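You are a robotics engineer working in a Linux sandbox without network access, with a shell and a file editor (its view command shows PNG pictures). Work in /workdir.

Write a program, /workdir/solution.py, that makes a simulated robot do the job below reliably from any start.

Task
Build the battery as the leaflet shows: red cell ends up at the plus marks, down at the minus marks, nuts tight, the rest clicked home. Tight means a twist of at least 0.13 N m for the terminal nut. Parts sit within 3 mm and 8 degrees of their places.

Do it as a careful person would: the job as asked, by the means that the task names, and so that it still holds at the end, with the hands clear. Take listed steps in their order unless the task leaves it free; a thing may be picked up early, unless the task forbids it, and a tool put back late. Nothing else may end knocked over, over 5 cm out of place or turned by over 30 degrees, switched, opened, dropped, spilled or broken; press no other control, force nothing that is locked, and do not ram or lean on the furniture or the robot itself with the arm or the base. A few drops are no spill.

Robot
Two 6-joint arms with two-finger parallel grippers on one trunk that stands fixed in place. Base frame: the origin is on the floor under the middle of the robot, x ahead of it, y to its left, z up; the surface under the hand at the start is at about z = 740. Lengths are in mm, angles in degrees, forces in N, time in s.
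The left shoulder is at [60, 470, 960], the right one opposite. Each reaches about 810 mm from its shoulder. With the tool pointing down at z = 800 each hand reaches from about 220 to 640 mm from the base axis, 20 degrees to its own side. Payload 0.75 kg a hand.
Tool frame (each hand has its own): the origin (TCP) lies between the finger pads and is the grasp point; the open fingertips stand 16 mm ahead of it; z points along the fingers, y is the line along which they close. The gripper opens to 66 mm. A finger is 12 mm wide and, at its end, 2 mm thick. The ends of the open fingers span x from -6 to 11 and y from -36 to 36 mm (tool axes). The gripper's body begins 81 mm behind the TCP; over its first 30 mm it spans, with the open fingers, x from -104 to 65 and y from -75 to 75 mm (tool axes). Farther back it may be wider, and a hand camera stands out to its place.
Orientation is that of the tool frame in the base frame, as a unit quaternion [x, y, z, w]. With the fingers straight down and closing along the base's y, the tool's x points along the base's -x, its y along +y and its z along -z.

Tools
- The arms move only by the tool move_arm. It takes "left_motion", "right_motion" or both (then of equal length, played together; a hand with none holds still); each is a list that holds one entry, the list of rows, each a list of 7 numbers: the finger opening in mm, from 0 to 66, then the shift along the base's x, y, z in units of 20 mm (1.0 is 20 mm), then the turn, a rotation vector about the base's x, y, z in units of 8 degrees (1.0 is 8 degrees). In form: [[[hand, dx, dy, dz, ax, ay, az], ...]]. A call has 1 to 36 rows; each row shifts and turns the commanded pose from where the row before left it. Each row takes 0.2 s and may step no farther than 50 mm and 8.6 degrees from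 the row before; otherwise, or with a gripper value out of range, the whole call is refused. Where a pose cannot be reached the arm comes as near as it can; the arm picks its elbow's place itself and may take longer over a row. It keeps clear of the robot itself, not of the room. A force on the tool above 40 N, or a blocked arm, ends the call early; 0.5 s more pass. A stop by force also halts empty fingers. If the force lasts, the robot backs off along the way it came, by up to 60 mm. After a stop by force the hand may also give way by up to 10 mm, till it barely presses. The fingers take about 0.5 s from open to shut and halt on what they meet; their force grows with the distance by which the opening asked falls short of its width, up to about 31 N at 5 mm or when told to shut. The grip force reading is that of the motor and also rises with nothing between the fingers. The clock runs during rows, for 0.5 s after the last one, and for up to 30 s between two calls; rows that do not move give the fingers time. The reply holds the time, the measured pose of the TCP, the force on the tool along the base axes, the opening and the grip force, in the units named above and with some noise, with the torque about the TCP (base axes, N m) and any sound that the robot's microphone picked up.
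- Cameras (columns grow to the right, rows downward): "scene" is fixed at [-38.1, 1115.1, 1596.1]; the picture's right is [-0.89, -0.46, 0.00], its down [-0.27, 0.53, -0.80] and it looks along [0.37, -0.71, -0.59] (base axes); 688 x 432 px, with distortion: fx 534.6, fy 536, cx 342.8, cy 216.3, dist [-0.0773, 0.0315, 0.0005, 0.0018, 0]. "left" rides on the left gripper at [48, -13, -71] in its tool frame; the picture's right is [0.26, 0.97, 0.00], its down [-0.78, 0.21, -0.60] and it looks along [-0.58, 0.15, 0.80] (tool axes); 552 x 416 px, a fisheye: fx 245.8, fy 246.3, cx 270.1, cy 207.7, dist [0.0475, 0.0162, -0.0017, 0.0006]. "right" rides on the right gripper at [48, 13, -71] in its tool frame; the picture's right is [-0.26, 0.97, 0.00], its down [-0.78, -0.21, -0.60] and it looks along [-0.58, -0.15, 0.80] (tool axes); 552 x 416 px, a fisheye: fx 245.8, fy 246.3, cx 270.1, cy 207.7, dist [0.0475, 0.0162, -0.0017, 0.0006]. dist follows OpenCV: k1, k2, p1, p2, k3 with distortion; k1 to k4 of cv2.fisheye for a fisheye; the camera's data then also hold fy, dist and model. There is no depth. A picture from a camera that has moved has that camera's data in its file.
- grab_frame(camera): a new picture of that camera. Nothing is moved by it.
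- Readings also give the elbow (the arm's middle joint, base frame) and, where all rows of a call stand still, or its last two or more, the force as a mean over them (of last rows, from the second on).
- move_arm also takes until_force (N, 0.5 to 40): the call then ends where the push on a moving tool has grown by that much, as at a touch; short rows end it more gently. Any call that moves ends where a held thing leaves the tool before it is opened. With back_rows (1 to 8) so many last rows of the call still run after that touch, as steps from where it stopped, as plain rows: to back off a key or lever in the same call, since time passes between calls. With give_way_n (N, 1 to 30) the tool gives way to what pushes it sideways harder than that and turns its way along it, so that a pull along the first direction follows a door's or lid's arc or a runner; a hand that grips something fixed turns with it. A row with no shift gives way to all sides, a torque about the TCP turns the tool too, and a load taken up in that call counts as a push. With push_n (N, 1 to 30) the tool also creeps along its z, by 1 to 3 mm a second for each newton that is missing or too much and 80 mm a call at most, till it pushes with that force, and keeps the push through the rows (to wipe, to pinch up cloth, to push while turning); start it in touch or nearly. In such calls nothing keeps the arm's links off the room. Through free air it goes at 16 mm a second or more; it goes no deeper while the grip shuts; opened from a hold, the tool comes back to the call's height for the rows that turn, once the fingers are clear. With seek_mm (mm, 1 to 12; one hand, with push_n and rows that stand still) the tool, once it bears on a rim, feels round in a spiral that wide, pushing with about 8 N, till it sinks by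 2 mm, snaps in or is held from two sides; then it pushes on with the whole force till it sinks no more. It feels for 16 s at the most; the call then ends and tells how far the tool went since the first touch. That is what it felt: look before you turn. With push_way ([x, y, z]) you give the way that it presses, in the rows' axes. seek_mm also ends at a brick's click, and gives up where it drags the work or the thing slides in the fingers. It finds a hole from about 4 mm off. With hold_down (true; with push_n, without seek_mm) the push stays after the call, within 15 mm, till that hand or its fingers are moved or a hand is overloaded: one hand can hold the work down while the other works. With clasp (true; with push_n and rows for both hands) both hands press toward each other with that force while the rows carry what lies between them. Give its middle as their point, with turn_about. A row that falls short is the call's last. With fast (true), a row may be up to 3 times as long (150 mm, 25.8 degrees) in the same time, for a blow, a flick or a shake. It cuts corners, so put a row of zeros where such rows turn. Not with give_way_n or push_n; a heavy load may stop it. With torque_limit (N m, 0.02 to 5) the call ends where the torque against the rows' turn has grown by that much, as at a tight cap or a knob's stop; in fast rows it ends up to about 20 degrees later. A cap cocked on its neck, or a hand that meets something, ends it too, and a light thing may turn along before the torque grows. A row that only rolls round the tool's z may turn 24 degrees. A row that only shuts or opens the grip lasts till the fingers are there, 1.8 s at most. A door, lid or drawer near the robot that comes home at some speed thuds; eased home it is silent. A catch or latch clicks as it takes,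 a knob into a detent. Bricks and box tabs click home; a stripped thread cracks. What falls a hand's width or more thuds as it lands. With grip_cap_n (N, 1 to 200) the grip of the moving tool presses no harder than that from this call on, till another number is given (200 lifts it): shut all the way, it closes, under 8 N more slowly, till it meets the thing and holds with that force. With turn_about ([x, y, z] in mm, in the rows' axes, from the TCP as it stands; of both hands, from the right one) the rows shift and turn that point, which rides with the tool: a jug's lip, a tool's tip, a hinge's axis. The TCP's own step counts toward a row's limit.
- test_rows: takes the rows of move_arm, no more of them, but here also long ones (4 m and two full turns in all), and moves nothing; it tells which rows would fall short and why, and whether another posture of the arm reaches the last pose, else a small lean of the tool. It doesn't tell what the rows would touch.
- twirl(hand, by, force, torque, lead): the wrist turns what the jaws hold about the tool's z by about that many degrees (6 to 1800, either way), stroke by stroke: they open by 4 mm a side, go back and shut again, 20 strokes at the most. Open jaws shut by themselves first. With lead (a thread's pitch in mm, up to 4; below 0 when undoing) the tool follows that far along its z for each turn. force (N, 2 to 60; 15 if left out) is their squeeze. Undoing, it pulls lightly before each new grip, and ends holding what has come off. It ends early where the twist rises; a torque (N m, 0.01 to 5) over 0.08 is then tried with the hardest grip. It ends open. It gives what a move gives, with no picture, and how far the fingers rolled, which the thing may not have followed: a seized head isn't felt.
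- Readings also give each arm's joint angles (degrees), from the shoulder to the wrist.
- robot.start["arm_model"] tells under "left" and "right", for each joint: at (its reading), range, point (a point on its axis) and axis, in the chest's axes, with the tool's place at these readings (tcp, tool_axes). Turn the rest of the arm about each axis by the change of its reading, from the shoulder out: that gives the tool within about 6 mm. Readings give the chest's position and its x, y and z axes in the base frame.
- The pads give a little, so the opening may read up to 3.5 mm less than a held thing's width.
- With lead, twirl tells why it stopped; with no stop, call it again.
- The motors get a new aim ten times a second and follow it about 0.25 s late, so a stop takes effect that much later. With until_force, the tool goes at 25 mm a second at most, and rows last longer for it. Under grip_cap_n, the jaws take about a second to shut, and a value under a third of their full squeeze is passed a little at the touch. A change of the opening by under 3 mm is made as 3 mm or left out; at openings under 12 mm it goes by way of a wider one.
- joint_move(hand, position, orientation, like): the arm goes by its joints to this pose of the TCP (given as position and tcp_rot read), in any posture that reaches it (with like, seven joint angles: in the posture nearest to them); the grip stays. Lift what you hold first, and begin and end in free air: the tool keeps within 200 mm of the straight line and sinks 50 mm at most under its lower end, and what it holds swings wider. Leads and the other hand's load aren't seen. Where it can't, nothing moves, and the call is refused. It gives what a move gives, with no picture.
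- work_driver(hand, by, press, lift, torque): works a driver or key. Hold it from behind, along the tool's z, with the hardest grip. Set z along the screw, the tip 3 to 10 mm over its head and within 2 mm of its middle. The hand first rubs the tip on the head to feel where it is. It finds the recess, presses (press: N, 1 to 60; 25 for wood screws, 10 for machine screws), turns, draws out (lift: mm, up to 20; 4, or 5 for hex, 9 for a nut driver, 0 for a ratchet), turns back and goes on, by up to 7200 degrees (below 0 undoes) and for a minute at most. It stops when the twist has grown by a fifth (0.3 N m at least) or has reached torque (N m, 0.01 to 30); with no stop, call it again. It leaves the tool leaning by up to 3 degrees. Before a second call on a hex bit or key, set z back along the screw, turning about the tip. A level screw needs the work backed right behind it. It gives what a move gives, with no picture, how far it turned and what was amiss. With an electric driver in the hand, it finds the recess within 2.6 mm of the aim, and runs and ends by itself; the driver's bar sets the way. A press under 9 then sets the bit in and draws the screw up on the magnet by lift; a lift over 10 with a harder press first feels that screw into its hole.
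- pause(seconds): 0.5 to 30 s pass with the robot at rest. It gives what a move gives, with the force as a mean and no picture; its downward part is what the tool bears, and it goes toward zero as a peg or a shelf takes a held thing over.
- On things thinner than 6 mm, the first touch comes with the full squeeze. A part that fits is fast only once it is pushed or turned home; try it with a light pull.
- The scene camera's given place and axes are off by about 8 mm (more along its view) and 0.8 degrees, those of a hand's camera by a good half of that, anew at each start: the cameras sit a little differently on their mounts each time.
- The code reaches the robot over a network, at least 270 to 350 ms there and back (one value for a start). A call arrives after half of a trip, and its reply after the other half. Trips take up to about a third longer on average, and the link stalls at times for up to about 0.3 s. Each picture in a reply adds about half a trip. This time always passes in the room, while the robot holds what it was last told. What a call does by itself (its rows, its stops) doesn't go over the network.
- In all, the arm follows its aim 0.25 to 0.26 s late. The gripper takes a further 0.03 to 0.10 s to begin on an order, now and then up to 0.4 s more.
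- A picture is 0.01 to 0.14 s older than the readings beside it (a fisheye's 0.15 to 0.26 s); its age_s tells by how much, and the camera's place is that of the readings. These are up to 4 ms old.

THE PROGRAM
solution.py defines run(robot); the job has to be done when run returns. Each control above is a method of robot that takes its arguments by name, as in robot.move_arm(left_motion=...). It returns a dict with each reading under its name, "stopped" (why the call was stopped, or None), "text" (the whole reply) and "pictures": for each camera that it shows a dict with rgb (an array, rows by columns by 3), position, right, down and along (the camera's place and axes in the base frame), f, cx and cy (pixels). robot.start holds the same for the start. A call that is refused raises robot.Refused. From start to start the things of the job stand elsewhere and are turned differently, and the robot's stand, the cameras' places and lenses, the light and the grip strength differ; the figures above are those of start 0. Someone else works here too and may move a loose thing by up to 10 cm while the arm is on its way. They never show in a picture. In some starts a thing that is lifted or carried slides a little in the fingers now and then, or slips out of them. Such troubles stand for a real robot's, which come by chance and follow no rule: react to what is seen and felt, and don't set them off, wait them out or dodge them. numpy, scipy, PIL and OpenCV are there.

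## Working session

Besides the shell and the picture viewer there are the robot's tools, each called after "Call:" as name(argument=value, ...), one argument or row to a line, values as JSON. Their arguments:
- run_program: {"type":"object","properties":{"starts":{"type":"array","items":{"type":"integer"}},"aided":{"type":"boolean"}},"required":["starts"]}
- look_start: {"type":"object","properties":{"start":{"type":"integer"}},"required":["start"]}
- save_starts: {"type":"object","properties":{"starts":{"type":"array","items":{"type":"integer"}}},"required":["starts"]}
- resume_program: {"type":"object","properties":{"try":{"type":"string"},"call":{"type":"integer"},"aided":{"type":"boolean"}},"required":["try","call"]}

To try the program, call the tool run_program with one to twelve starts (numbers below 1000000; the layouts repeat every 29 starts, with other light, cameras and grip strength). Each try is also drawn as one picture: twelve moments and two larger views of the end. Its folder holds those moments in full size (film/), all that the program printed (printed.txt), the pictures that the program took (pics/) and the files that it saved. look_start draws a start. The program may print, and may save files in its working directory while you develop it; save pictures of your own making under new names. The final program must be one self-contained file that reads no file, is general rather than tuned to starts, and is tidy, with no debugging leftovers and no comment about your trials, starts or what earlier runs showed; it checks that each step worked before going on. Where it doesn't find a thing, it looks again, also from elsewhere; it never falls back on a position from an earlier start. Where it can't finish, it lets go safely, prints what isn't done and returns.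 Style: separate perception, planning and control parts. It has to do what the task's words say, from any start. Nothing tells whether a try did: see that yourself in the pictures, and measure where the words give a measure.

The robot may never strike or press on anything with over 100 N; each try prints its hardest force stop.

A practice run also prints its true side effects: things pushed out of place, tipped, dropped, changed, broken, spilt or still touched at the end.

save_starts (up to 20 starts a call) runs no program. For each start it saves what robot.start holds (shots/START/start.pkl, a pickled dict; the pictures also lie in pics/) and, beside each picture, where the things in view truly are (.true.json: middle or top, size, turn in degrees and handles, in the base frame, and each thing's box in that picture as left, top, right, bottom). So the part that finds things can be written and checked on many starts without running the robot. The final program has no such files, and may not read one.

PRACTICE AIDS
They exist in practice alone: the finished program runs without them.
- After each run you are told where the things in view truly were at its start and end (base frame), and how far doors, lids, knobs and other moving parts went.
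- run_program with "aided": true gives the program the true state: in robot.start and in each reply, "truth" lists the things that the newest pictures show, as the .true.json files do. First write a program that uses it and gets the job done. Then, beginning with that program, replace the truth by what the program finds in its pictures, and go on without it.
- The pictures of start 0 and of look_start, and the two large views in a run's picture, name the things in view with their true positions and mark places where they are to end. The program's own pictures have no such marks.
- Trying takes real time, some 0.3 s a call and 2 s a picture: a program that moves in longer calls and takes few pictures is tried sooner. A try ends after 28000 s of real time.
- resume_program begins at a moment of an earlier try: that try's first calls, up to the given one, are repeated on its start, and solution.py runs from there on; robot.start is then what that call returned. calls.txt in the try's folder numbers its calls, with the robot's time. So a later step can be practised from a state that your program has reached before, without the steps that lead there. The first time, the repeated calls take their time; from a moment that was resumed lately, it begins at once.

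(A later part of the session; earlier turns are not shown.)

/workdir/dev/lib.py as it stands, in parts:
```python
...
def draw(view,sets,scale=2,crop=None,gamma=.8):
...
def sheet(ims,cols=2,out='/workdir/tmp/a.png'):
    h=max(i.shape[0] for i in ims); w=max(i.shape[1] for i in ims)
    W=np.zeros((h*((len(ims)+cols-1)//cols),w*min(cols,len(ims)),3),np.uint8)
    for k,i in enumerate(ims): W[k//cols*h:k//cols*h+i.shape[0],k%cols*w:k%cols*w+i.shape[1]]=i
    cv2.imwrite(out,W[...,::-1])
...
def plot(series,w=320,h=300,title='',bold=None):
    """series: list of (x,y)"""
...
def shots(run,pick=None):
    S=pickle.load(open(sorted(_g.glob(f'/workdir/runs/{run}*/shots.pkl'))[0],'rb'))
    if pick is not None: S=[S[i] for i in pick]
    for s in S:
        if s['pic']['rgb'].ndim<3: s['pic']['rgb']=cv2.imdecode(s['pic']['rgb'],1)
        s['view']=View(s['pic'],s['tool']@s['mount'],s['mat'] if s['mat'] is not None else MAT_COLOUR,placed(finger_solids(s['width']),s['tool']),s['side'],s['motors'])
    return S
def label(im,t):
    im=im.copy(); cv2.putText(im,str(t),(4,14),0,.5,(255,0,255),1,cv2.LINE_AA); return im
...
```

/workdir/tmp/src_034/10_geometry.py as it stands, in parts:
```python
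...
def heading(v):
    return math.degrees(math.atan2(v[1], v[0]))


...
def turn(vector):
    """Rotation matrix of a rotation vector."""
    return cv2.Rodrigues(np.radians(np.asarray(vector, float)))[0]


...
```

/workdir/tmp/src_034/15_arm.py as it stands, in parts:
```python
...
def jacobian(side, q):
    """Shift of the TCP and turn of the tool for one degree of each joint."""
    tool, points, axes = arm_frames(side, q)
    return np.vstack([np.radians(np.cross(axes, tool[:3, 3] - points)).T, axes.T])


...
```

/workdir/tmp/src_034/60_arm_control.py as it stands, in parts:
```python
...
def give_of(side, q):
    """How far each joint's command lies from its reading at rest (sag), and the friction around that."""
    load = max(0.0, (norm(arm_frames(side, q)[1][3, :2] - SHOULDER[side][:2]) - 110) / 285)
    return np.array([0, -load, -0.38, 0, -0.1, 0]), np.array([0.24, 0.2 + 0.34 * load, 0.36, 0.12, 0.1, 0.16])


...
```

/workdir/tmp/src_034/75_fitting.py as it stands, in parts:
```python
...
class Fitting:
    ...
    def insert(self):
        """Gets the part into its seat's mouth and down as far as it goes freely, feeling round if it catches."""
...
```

Call:
run_program(
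  starts=[17,26,3],
  aided=true,
)

```text
start 17: the program ran to its end; ended at 480 s after 247 calls; force stops 0; side effects: none; picture: runs/035_start17/film.png
truly, at the start (base frame, mm): battery housing middle [526.0, -2.0, 786.0], turned -107.0 degrees; battery cell middle [444.0, 350.0, 779.0], turned -90.0 degrees; battery cell middle [318.0, 200.0, 775.0], turned 44.0 degrees; battery cell middle [444.0, 250.0, 779.0], turned -90.0 degrees; battery cell middle [443.0, 112.0, 775.0], turned 92.0 degrees; battery cell middle [621.0, 355.0, 775.0], turned -48.0 degrees; battery cell middle [496.0, 300.0, 779.0], turned -90.0 degrees; battery cell middle [496.0, 250.0, 779.0], turned -90.0 degrees; battery cell middle [427.0, 67.0, 775.0], turned -92.0 degrees; cell spacer middle [301.0, 134.0, 746.0], turned 3.0 degrees; copper contact disc middle [332.0, 2.0, 746.0], turned 26.0 degrees; copper contact disc middle [365.0, -322.0, 746.0], turned 109.0 degrees; terminal nut middle [467.0, -169.0, 761.0], turned -75.0 degrees; terminal nut middle [521.0, -235.0, 761.0], turned -18.0 degrees; battery cover middle [325.0, -155.0, 755.0], turned -166.0 degrees; balance board middle [561.0, -285.0, 762.0], turned -75.0 degrees
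truly, at the end (base frame, mm): battery housing middle [526.0, -2.0, 786.0], turned -107.0 degrees; battery cell middle [444.0, 350.0, 779.0], turned -90.0 degrees; battery cell middle [318.0, 200.0, 775.0], turned 44.0 degrees; battery cell middle [444.0, 250.0, 779.0], turned -90.0 degrees; battery cell middle [443.0, 112.0, 775.0], turned 92.0 degrees; battery cell middle [621.0, 355.0, 775.0], turned -48.0 degrees; battery cell middle [496.0, 300.0, 779.0], turned -90.0 degrees; battery cell middle [496.0, 250.0, 779.0], turned -90.0 degrees; battery cell middle [427.0, 67.0, 775.0], turned -92.0 degrees; cell spacer middle [301.0, 134.0, 746.0], turned 3.0 degrees; copper contact disc middle [332.0, 2.0, 746.0], turned 26.0 degrees; copper contact disc middle [365.0, -322.0, 746.0], turned 109.0 degrees; terminal nut middle [467.0, -169.0, 761.0], turned -75.0 degrees; terminal nut middle [521.0, -235.0, 761.0], turned -18.0 degrees; battery cover middle [325.0, -155.0, 755.0], turned -166.0 degrees; balance board middle [561.0, -285.0, 762.0], turned -75.0 degrees

start 26: the program ran to its end; ended at 500 s after 247 calls; force stops 0; side effects: none; picture: runs/035_start26/film.png
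truly, at the start (base frame, mm): battery housing middle [430.0, 28.0, 786.0], turned -2.0 degrees; battery cell middle [270.0, 448.0, 775.0], turned -119.0 degrees; battery cell middle [270.0, 315.0, 775.0], turned 50.0 degrees; battery cell middle [333.0, 409.0, 775.0], turned -4.0 degrees; battery cell middle [371.0, 308.0, 775.0], turned 4.0 degrees; battery cell middle [590.0, 466.0, 775.0], turned -53.0 degrees; battery cell middle [496.0, 400.0, 779.0], turned -90.0 degrees; battery cell middle [496.0, 350.0, 779.0], turned -90.0 degrees; battery cell middle [495.0, 227.0, 775.0], turned -170.0 degrees; cell spacer middle [312.0, 182.0, 746.0], turned 43.0 degrees; copper contact disc middle [281.0, -57.0, 746.0], turned -176.0 degrees; copper contact disc middle [378.0, -134.0, 746.0], turned 135.0 degrees; terminal nut middle [476.0, -91.0, 761.0], turned -32.0 degrees; terminal nut middle [425.0, -120.0, 747.0], turned -51.0 degrees; battery cover middle [590.0, 51.0, 755.0], turned -69.0 degrees; balance board middle [498.0, -220.0, 762.0], turned -113.0 degrees
truly, at the end (base frame, mm): battery housing middle [430.0, 28.0, 786.0], turned -2.0 degrees; battery cell middle [270.0, 448.0, 775.0], turned -119.0 degrees; battery cell middle [270.0, 315.0, 775.0], turned 50.0 degrees; battery cell middle [333.0, 409.0, 775.0], turned -4.0 degrees; battery cell middle [371.0, 308.0, 775.0], turned 4.0 degrees; battery cell middle [590.0, 466.0, 775.0], turned -53.0 degrees; battery cell middle [496.0, 400.0, 779.0], turned -90.0 degrees; battery cell middle [496.0, 350.0, 779.0], turned -90.0 degrees; battery cell middle [495.0, 227.0, 775.0], turned -170.0 degrees; cell spacer middle [312.0, 182.0, 746.0], turned 43.0 degrees; copper contact disc middle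 [281.0, -57.0, 746.0], turned -176.0 degrees; copper contact disc middle [378.0, -134.0, 746.0], turned 135.0 degrees; terminal nut middle [476.0, -91.0, 761.0], turned -32.0 degrees; terminal nut middle [425.0, -120.0, 747.0], turned -51.0 degrees; battery cover middle [590.0, 51.0, 755.0], turned -69.0 degrees; balance board middle [498.0, -220.0, 762.0], turned -113.0 degrees

start 3: the program ran to its end; ended at 483 s after 247 calls; force stops 0; side effects: none; picture: runs/035_start3/film.png
truly, at the start (base frame, mm): battery housing middle [499.0, -34.0, 786.0], turned -169.0 degrees; battery cell middle [469.0, 332.0, 775.0], turned -33.0 degrees; battery cell middle [444.0, 200.0, 779.0], turned -90.0 degrees; battery cell middle [298.0, 147.0, 775.0], turned -68.0 degrees; battery cell middle [298.0, 69.0, 775.0], turned 0.0 degrees; battery cell middle [414.0, 312.0, 775.0], turned 169.0 degrees; battery cell middle [496.0, 150.0, 779.0], turned -90.0 degrees; battery cell middle [496.0, 100.0, 779.0], turned -90.0 degrees; cell spacer middle [704.0, 239.0, 746.0], turned -158.0 degrees; copper contact disc middle [343.0, -232.0, 746.0], turned 13.0 degrees; copper contact disc middle [568.0, -187.0, 746.0], turned 141.0 degrees; terminal nut middle [427.0, -155.0, 747.0], turned -179.0 degrees; terminal nut middle [364.0, -303.0, 747.0], turned -20.0 degrees; battery cover middle [702.0, -494.0, 755.0], turned 45.0 degrees; balance board middle [508.0, -382.0, 762.0], turned -95.0 degrees; blade fuse middle [456.0, -444.0, 744.0], turned -170.0 degrees
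truly, at the end (base frame, mm): battery housing middle [499.0, -34.0, 786.0], turned -169.0 degrees; battery cell middle [469.0, 332.0, 775.0], turned -33.0 degrees; battery cell middle [444.0, 200.0, 779.0], turned -90.0 degrees; battery cell middle [298.0, 147.0, 775.0], turned -68.0 degrees; battery cell middle [298.0, 69.0, 775.0], turned 0.0 degrees; battery cell middle [414.0, 312.0, 775.0], turned 169.0 degrees; battery cell middle [496.0, 150.0, 779.0], turned -90.0 degrees; battery cell middle [496.0, 100.0, 779.0], turned -90.0 degrees; cell spacer middle [704.0, 239.0, 746.0], turned -158.0 degrees; copper contact disc middle [343.0, -232.0, 746.0], turned 13.0 degrees; copper contact disc middle [568.0, -187.0, 746.0], turned 141.0 degrees; terminal nut middle [427.0, -155.0, 747.0], turned -179.0 degrees; terminal nut middle [364.0, -303.0, 747.0], turned -20.0 degrees; battery cover middle [702.0, -494.0, 755.0], turned 45.0 degrees; balance board middle [508.0, -382.0, 762.0], turned -95.0 degrees; blade fuse middle [456.0, -444.0, 744.0], turned -170.0 degrees
```

```bash
cd /workdir/dev && cat > ../tmp/f1.py <<'E'
import sys; sys.path.insert(0,'/workdir/dev')
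from lib import *
ims=[]
for st in (17,26,3):
    D=pickle.load(open(f'/workdir/runs/035_start{st}/fric.pkl','rb'))
    for side,L in D.items():
        print(st,side,'model',*give_of(side,L[0][3]))
        for tag in ('dither','dither2','same'):
            e=np.array([x[1][-1]-x[3] for x in L if x[0]==tag]); J=jacobian(side,L[0][3])[:3]; d=(e-e.mean(0))@J.T; h=heading(np.array([290,0,0])-SHOULDER[side]); d=d@turn(EZ*h)
            print('   ',tag.ljust(8),'mean',e.mean(0),'sd',e.std(0),'mm rad/tan/z',d.std(0))
        if st!=3:
          for j in (0,1,2):
            ser=[]
            for tag in ('step','ramp'):
                X=[x for x in L if x[0]==tag]; ser.append((np.array([x[1][-1][j]-x[2][j] for x in X]),np.array([x[1][-1][j]-x[3][j] for x in X])))
            ser=[(a[np.argsort(a)],b[np.argsort(a)]) for a,b in ser]
            ims.append(plot(ser,420,270,'%d %s j%d lead after vs before'%(st,side,j)))
sheet(ims,3)
E
python3 ../tmp/f1.py
```

```text
17 left model [ 0.   -1.46 -0.38  0.   -0.1   0.  ] [0.24 0.7  0.36 0.12 0.1  0.16]
    dither   mean [-0.08 -1.12 -1.04 -0.01  0.11 -0.05] sd [0.09 0.2  0.34 0.09 0.27 0.13] mm rad/tan/z [1.   0.85 2.23]
    dither2  mean [-0.15 -1.09 -1.09 -0.01  0.09 -0.09] sd [0.11 0.26 0.26 0.05 0.25 0.16] mm rad/tan/z [0.95 1.01 2.27]
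    same     mean [ 0.13 -0.25 -0.61  0.15  0.09  0.07] sd [0.08 0.2  0.36 0.13 0.22 0.17] mm rad/tan/z [0.89 0.67 1.12]
17 right model [ 0.   -1.45 -0.38  0.   -0.1   0.  ] [0.24 0.69 0.36 0.12 0.1  0.16]
    dither   mean [-0.06 -0.99 -1.14  0.03  0.21 -0.14] sd [0.12 0.28 0.39 0.08 0.22 0.16] mm rad/tan/z [1.24 0.98 2.1 ]
    dither2  mean [ 0.04 -0.95 -0.98  0.06  0.09 -0.07] sd [0.13 0.27 0.5  0.1  0.25 0.15] mm rad/tan/z [1.46 1.16 1.56]
    same     mean [ 0.28 -0.12 -0.72  0.13  0.24  0.1 ] sd [0.09 0.2  0.36 0.1  0.26 0.14] mm rad/tan/z [0.88 0.68 0.81]
26 left model [ 0.   -1.46 -0.38  0.   -0.1   0.  ] [0.24 0.7  0.36 0.12 0.1  0.16]
    dither   mean [-0.02 -1.23 -0.76  0.   -0.06 -0.04] sd [0.1  0.18 0.21 0.07 0.26 0.16] mm rad/tan/z [1.   1.03 1.91]
    dither2  mean [ 0.   -1.13 -0.79  0.05 -0.01 -0.09] sd [0.08 0.18 0.21 0.07 0.14 0.14] mm rad/tan/z [0.98 0.87 1.59]
    same     mean [ 0.22 -0.32 -0.51  0.09  0.13  0.22] sd [0.06 0.16 0.17 0.13 0.18 0.09] mm rad/tan/z [0.69 0.47 0.89]
26 right model [ 0.   -1.45 -0.38  0.   -0.1   0.  ] [0.24 0.69 0.36 0.12 0.1  0.16]
    dither   mean [-0.02 -1.23 -0.68  0.05 -0.12  0.  ] sd [0.09 0.22 0.25 0.08 0.16 0.14] mm rad/tan/z [0.75 0.85 2.21]
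    dither2  mean [-0.04 -1.19 -0.71  0.01  0.01  0.  ] sd [0.09 0.19 0.26 0.08 0.19 0.2 ] mm rad/tan/z [0.92 0.83 1.59]
    same     mean [ 0.24 -0.38 -0.56  0.07  0.27  0.15] sd [0.06 0.08 0.19 0.08 0.14 0.13] mm rad/tan/z [0.56 0.52 0.67]
3 left model [ 0.   -1.46 -0.38  0.   -0.1   0.  ] [0.24 0.7  0.36 0.12 0.1  0.16]
    dither   mean [ 0.14 -1.1  -0.95 -0.15  0.01  0.11] sd [0.11 0.15 0.3  0.1  0.2  0.16] mm rad/tan/z [1.16 0.99 1.17]
    dither2  mean [ 0.11 -1.   -1.03 -0.13  0.05  0.04] sd [0.09 0.26 0.31 0.04 0.24 0.1 ] mm rad/tan/z [0.89 0.91 1.8 ]
    same     mean [ 0.34 -0.01 -0.95 -0.02  0.39  0.31] sd [0.08 0.22 0.35 0.08 0.21 0.19] mm rad/tan/z [0.81 0.62 0.88]
3 right model [ 0.   -1.45 -0.38  0.   -0.1   0.  ] [0.24 0.69 0.36 0.12 0.1  0.16]
    dither   mean [-0.02 -1.33 -0.73  0.02 -0.   -0.03] sd [0.14 0.32 0.35 0.11 0.28 0.11] mm rad/tan/z [1.05 1.21 2.64]
    dither2  mean [-0.03 -1.33 -0.81  0.04  0.1  -0.07] sd [0.1  0.23 0.33 0.08 0.24 0.15] mm rad/tan/z [1.04 1.05 1.67]
    same     mean [ 0.4  -0.58 -0.27  0.18  0.16  0.23] sd [0.12 0.13 0.34 0.1  0.21 0.16] mm rad/tan/z [0.98 1.15 1.13]
```

View /workdir/tmp/a.png

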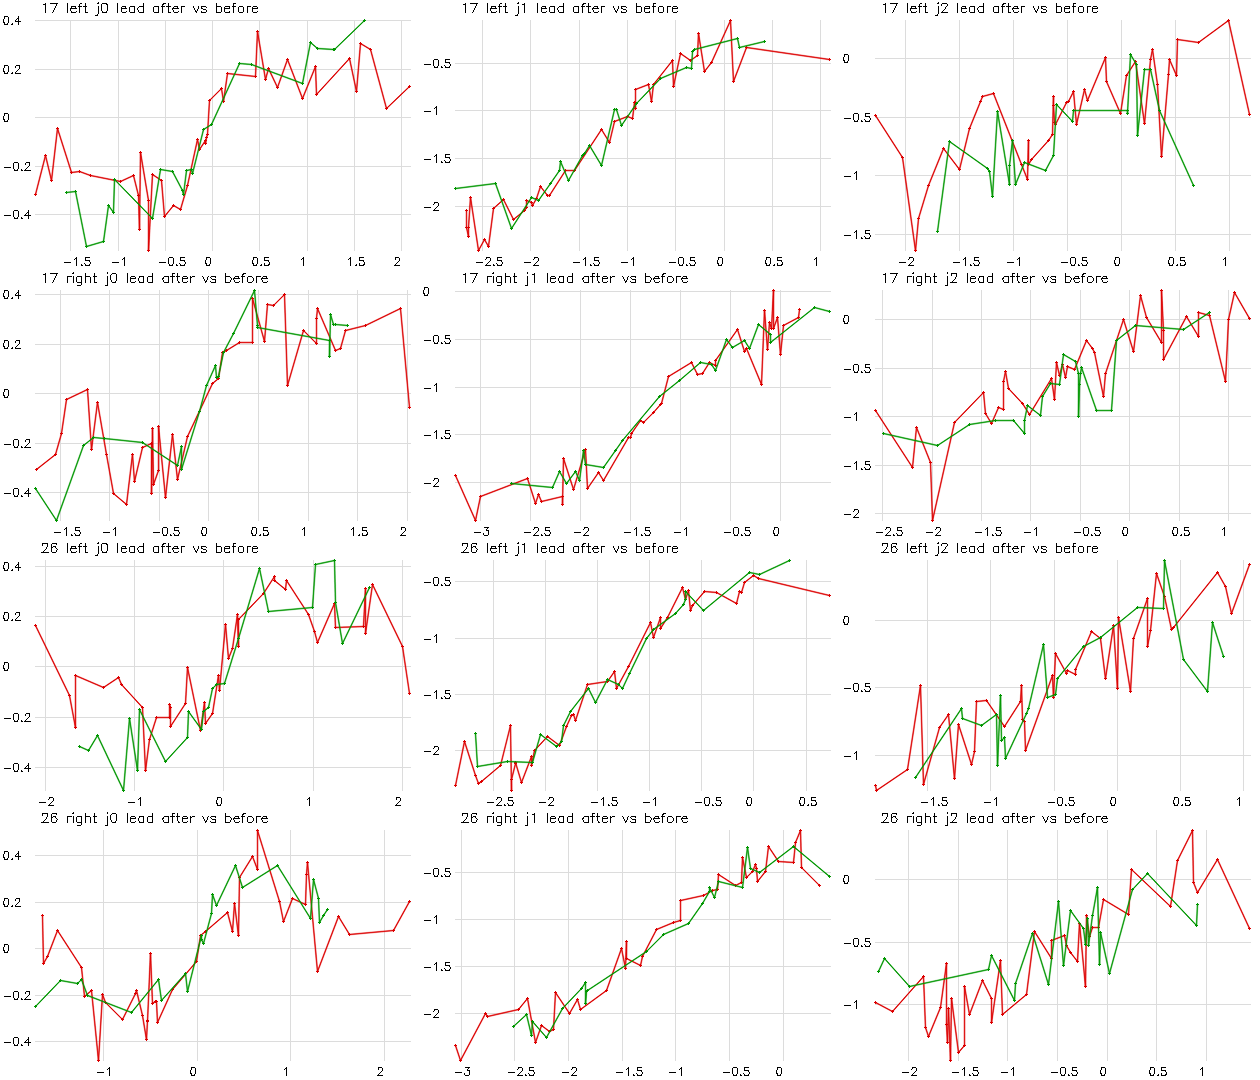

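```bash
cd /workdir && awk '/checkpoint 544/,/#660/' runs/034_start17/log.txt | grep -v housing | cut -c1-150 | head -24; echo; awk '/checkpoint 449/,/#560/' runs/034_start28/log.txt | grep -v housing| cut -c1-150 | head -24; cd dev; python3 -c "
from tr import *
S=shots('034_start17',[171,172]); S2=shots('034_start28',[135,136])
sheet([label(draw(s['view'],[],1.1),s['n']) for s in S+S2],2)"
```

```text
== checkpoint 544 minus cell t=1005 real 756
  #546 look cell s150 sup 0.67 41 [192.7 -2.9 746.6] err [-2.3 0.1 -4.4] tilt 90/90 
  #548 again cell s151 sup 0.95 58 [190.9 -4.3 747.5] err [-4.1 -1.3 -3.5] tilt 91/90 
  #548 pick inf None None 
  #550 look cell s152 sup 0.35 13 [556.5 -367.1 766.0] err [291.5 -342.1 -13.0] tilt 0/180 
  #552 look cell s153 sup 0.22 14 [492.6 -392.5 775.6] err [227.6 -367.5 -3.4] tilt 180/180 
  #554 look cell s154 sup 0.27 15 [540.6 -348.8 768.4] err [275.6 -323.8 -10.6] tilt 0/180 
  #556 look cell s155 sup 0.26 16 [515.0 -288.3 774.3] err [250.0 -263.3 -4.7] tilt 179/180 
  #558 look cell s156 sup 0.29 17 [679.0 -223.1 767.5] err [393.0 -228.1 -11.5] tilt 180/0 
Once more: no cell was found.
!! #558 Trouble no cell was found | complete:213 fit:225 bring:194 fetch:188
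  #590 look cell s171 sup 0.95 58 [191.0 -3.1 749.3] err [-4.0 -0.1 -1.7] tilt 90/90 
  #592 again cell s172 sup 0.00 0 [191.0 -3.1 749.3] err [-4.0 -0.1 -1.7] tilt 90/90 
  #594 look cell s173 sup 0.37 23 [549.3 -292.2 772.6] err [284.3 -267.2 -6.4] tilt 177/180 
  #597 look cell s174 sup 0.93 57 [191.2 -7.9 745.7] err [-3.8 -4.9 -5.3] tilt 92/90 
  #599 again cell s175 sup 0.21 13 [190.6 -5.0 749.1] err [-4.4 -2.0 -1.9] tilt 91/90 
  #602 look cell s176 sup 0.37 22 [674.3 -249.6 770.4] err [388.3 -254.6 -8.6] tilt 178/0 
  #604 look cell s177 sup 0.39 23 [559.9 -375.0 779.5] err [294.9 -350.0 0.5] tilt 179/180 
  #606 look cell s178 sup 0.30 16 [556.7 -351.6 764.0] err [291.7 -326.6 -15.0] tilt 0/180 
Once more: no cell was found.
!! #606 Trouble no cell was found | complete:213 fit:225 bring:194 fetch:188
  #638 look cell s193 sup 0.18 11 [189.5 3.2 780.5] err [-5.5 6.2 29.5] tilt 179/90 
  #640 look cell s194 sup 0.22 13 [488.8 -312.9 772.6] err [223.8 -287.9 -6.4] tilt 178/180 
  #642 look cell s195 sup 0.36 21 [677.2 -246.9 771.3] err [391.2 -251.9 -7.7] tilt 179/0 

== checkpoint 449 minus cell t=868 real 621
  #451 look cell s133 sup 0.95 58 [215.6 -59.6 746.9] err [3.6 0.4 -4.1] tilt 90/90 
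  #453 again cell s134 sup 0.92 56 [214.5 -61.3 748.2] err [2.5 -1.3 -2.8] tilt 91/90 
  #453 pick inf None None 
  #456 look cell s135 sup 0.26 18 [749.0 152.8 775.5] err [454.0 148.8 -3.5] tilt 178/0 
  #459 look cell s136 sup 0.29 15 [346.8 -348.2 767.0] err [134.8 -288.2 16.0] tilt 2/90 
  #461 look cell s137 sup 0.16 11 [412.4 -393.2 773.0] err [126.4 -362.2 -6.0] tilt 179/180 
  #463 look cell s138 sup 0.39 24 [214.8 -2.4 744.9] err [2.8 57.6 -6.1] tilt 91/90 
  #465 look cell s139 sup 0.27 16 [678.5 -174.5 762.6] err [392.5 -143.5 -16.4] tilt 179/180 
Once more: no cell was found.
!! #465 Trouble no cell was found | complete:213 fit:225 bring:194 fetch:188
  #497 look cell s154 sup 0.94 58 [213.6 -58.4 745.2] err [1.6 1.6 -5.8] tilt 90/90 
  #499 again cell s155 sup 0.64 39 [215.2 -60.3 747.1] err [3.2 -0.3 -3.9] tilt 90/90 
  #499 pick inf None None 
  #501 look cell s156 sup 0.11 7 [334.7 -278.6 775.7] err [122.7 -218.6 24.7] tilt 180/90 
  #503 look cell s157 sup 0.39 23 [364.5 -347.1 781.5] err [78.5 -316.1 2.5] tilt 176/180 
  #505 look cell s158 sup 0.18 10 [394.5 -356.4 774.6] err [108.5 -325.4 -4.4] tilt 179/180 
  #507 look cell s159 sup 0.33 21 [364.1 -348.0 777.9] err [78.1 -317.0 -1.1] tilt 175/180 
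  #509 look cell s160 sup 0.32 19 [673.2 -202.5 769.7] err [387.2 -171.5 -9.3] tilt 178/180 
Once more: no cell was found.
!! #509 Trouble no cell was found | complete:213 fit:225 bring:194 fetch:188
  #541 look cell s175 sup 0.97 59 [214.2 -60.7 749.9] err [2.2 -0.7 -1.1] tilt 90/90 
  #543 again cell s176 sup 0.92 57 [214.4 -59.6 748.9] err [2.4 0.4 -2.1] tilt 90/90 
  #543 pick inf None None 
```

```bash
cd /workdir/dev; python3 -c "
from tr import *
S=shots('034_start17',[150,151,172]); S2=shots('034_start28',[75,133,134])
sheet([label(draw(s['view'],[],.78),s['n']) for s in S+S2],3)" && echo ok
```

```text
ok
```

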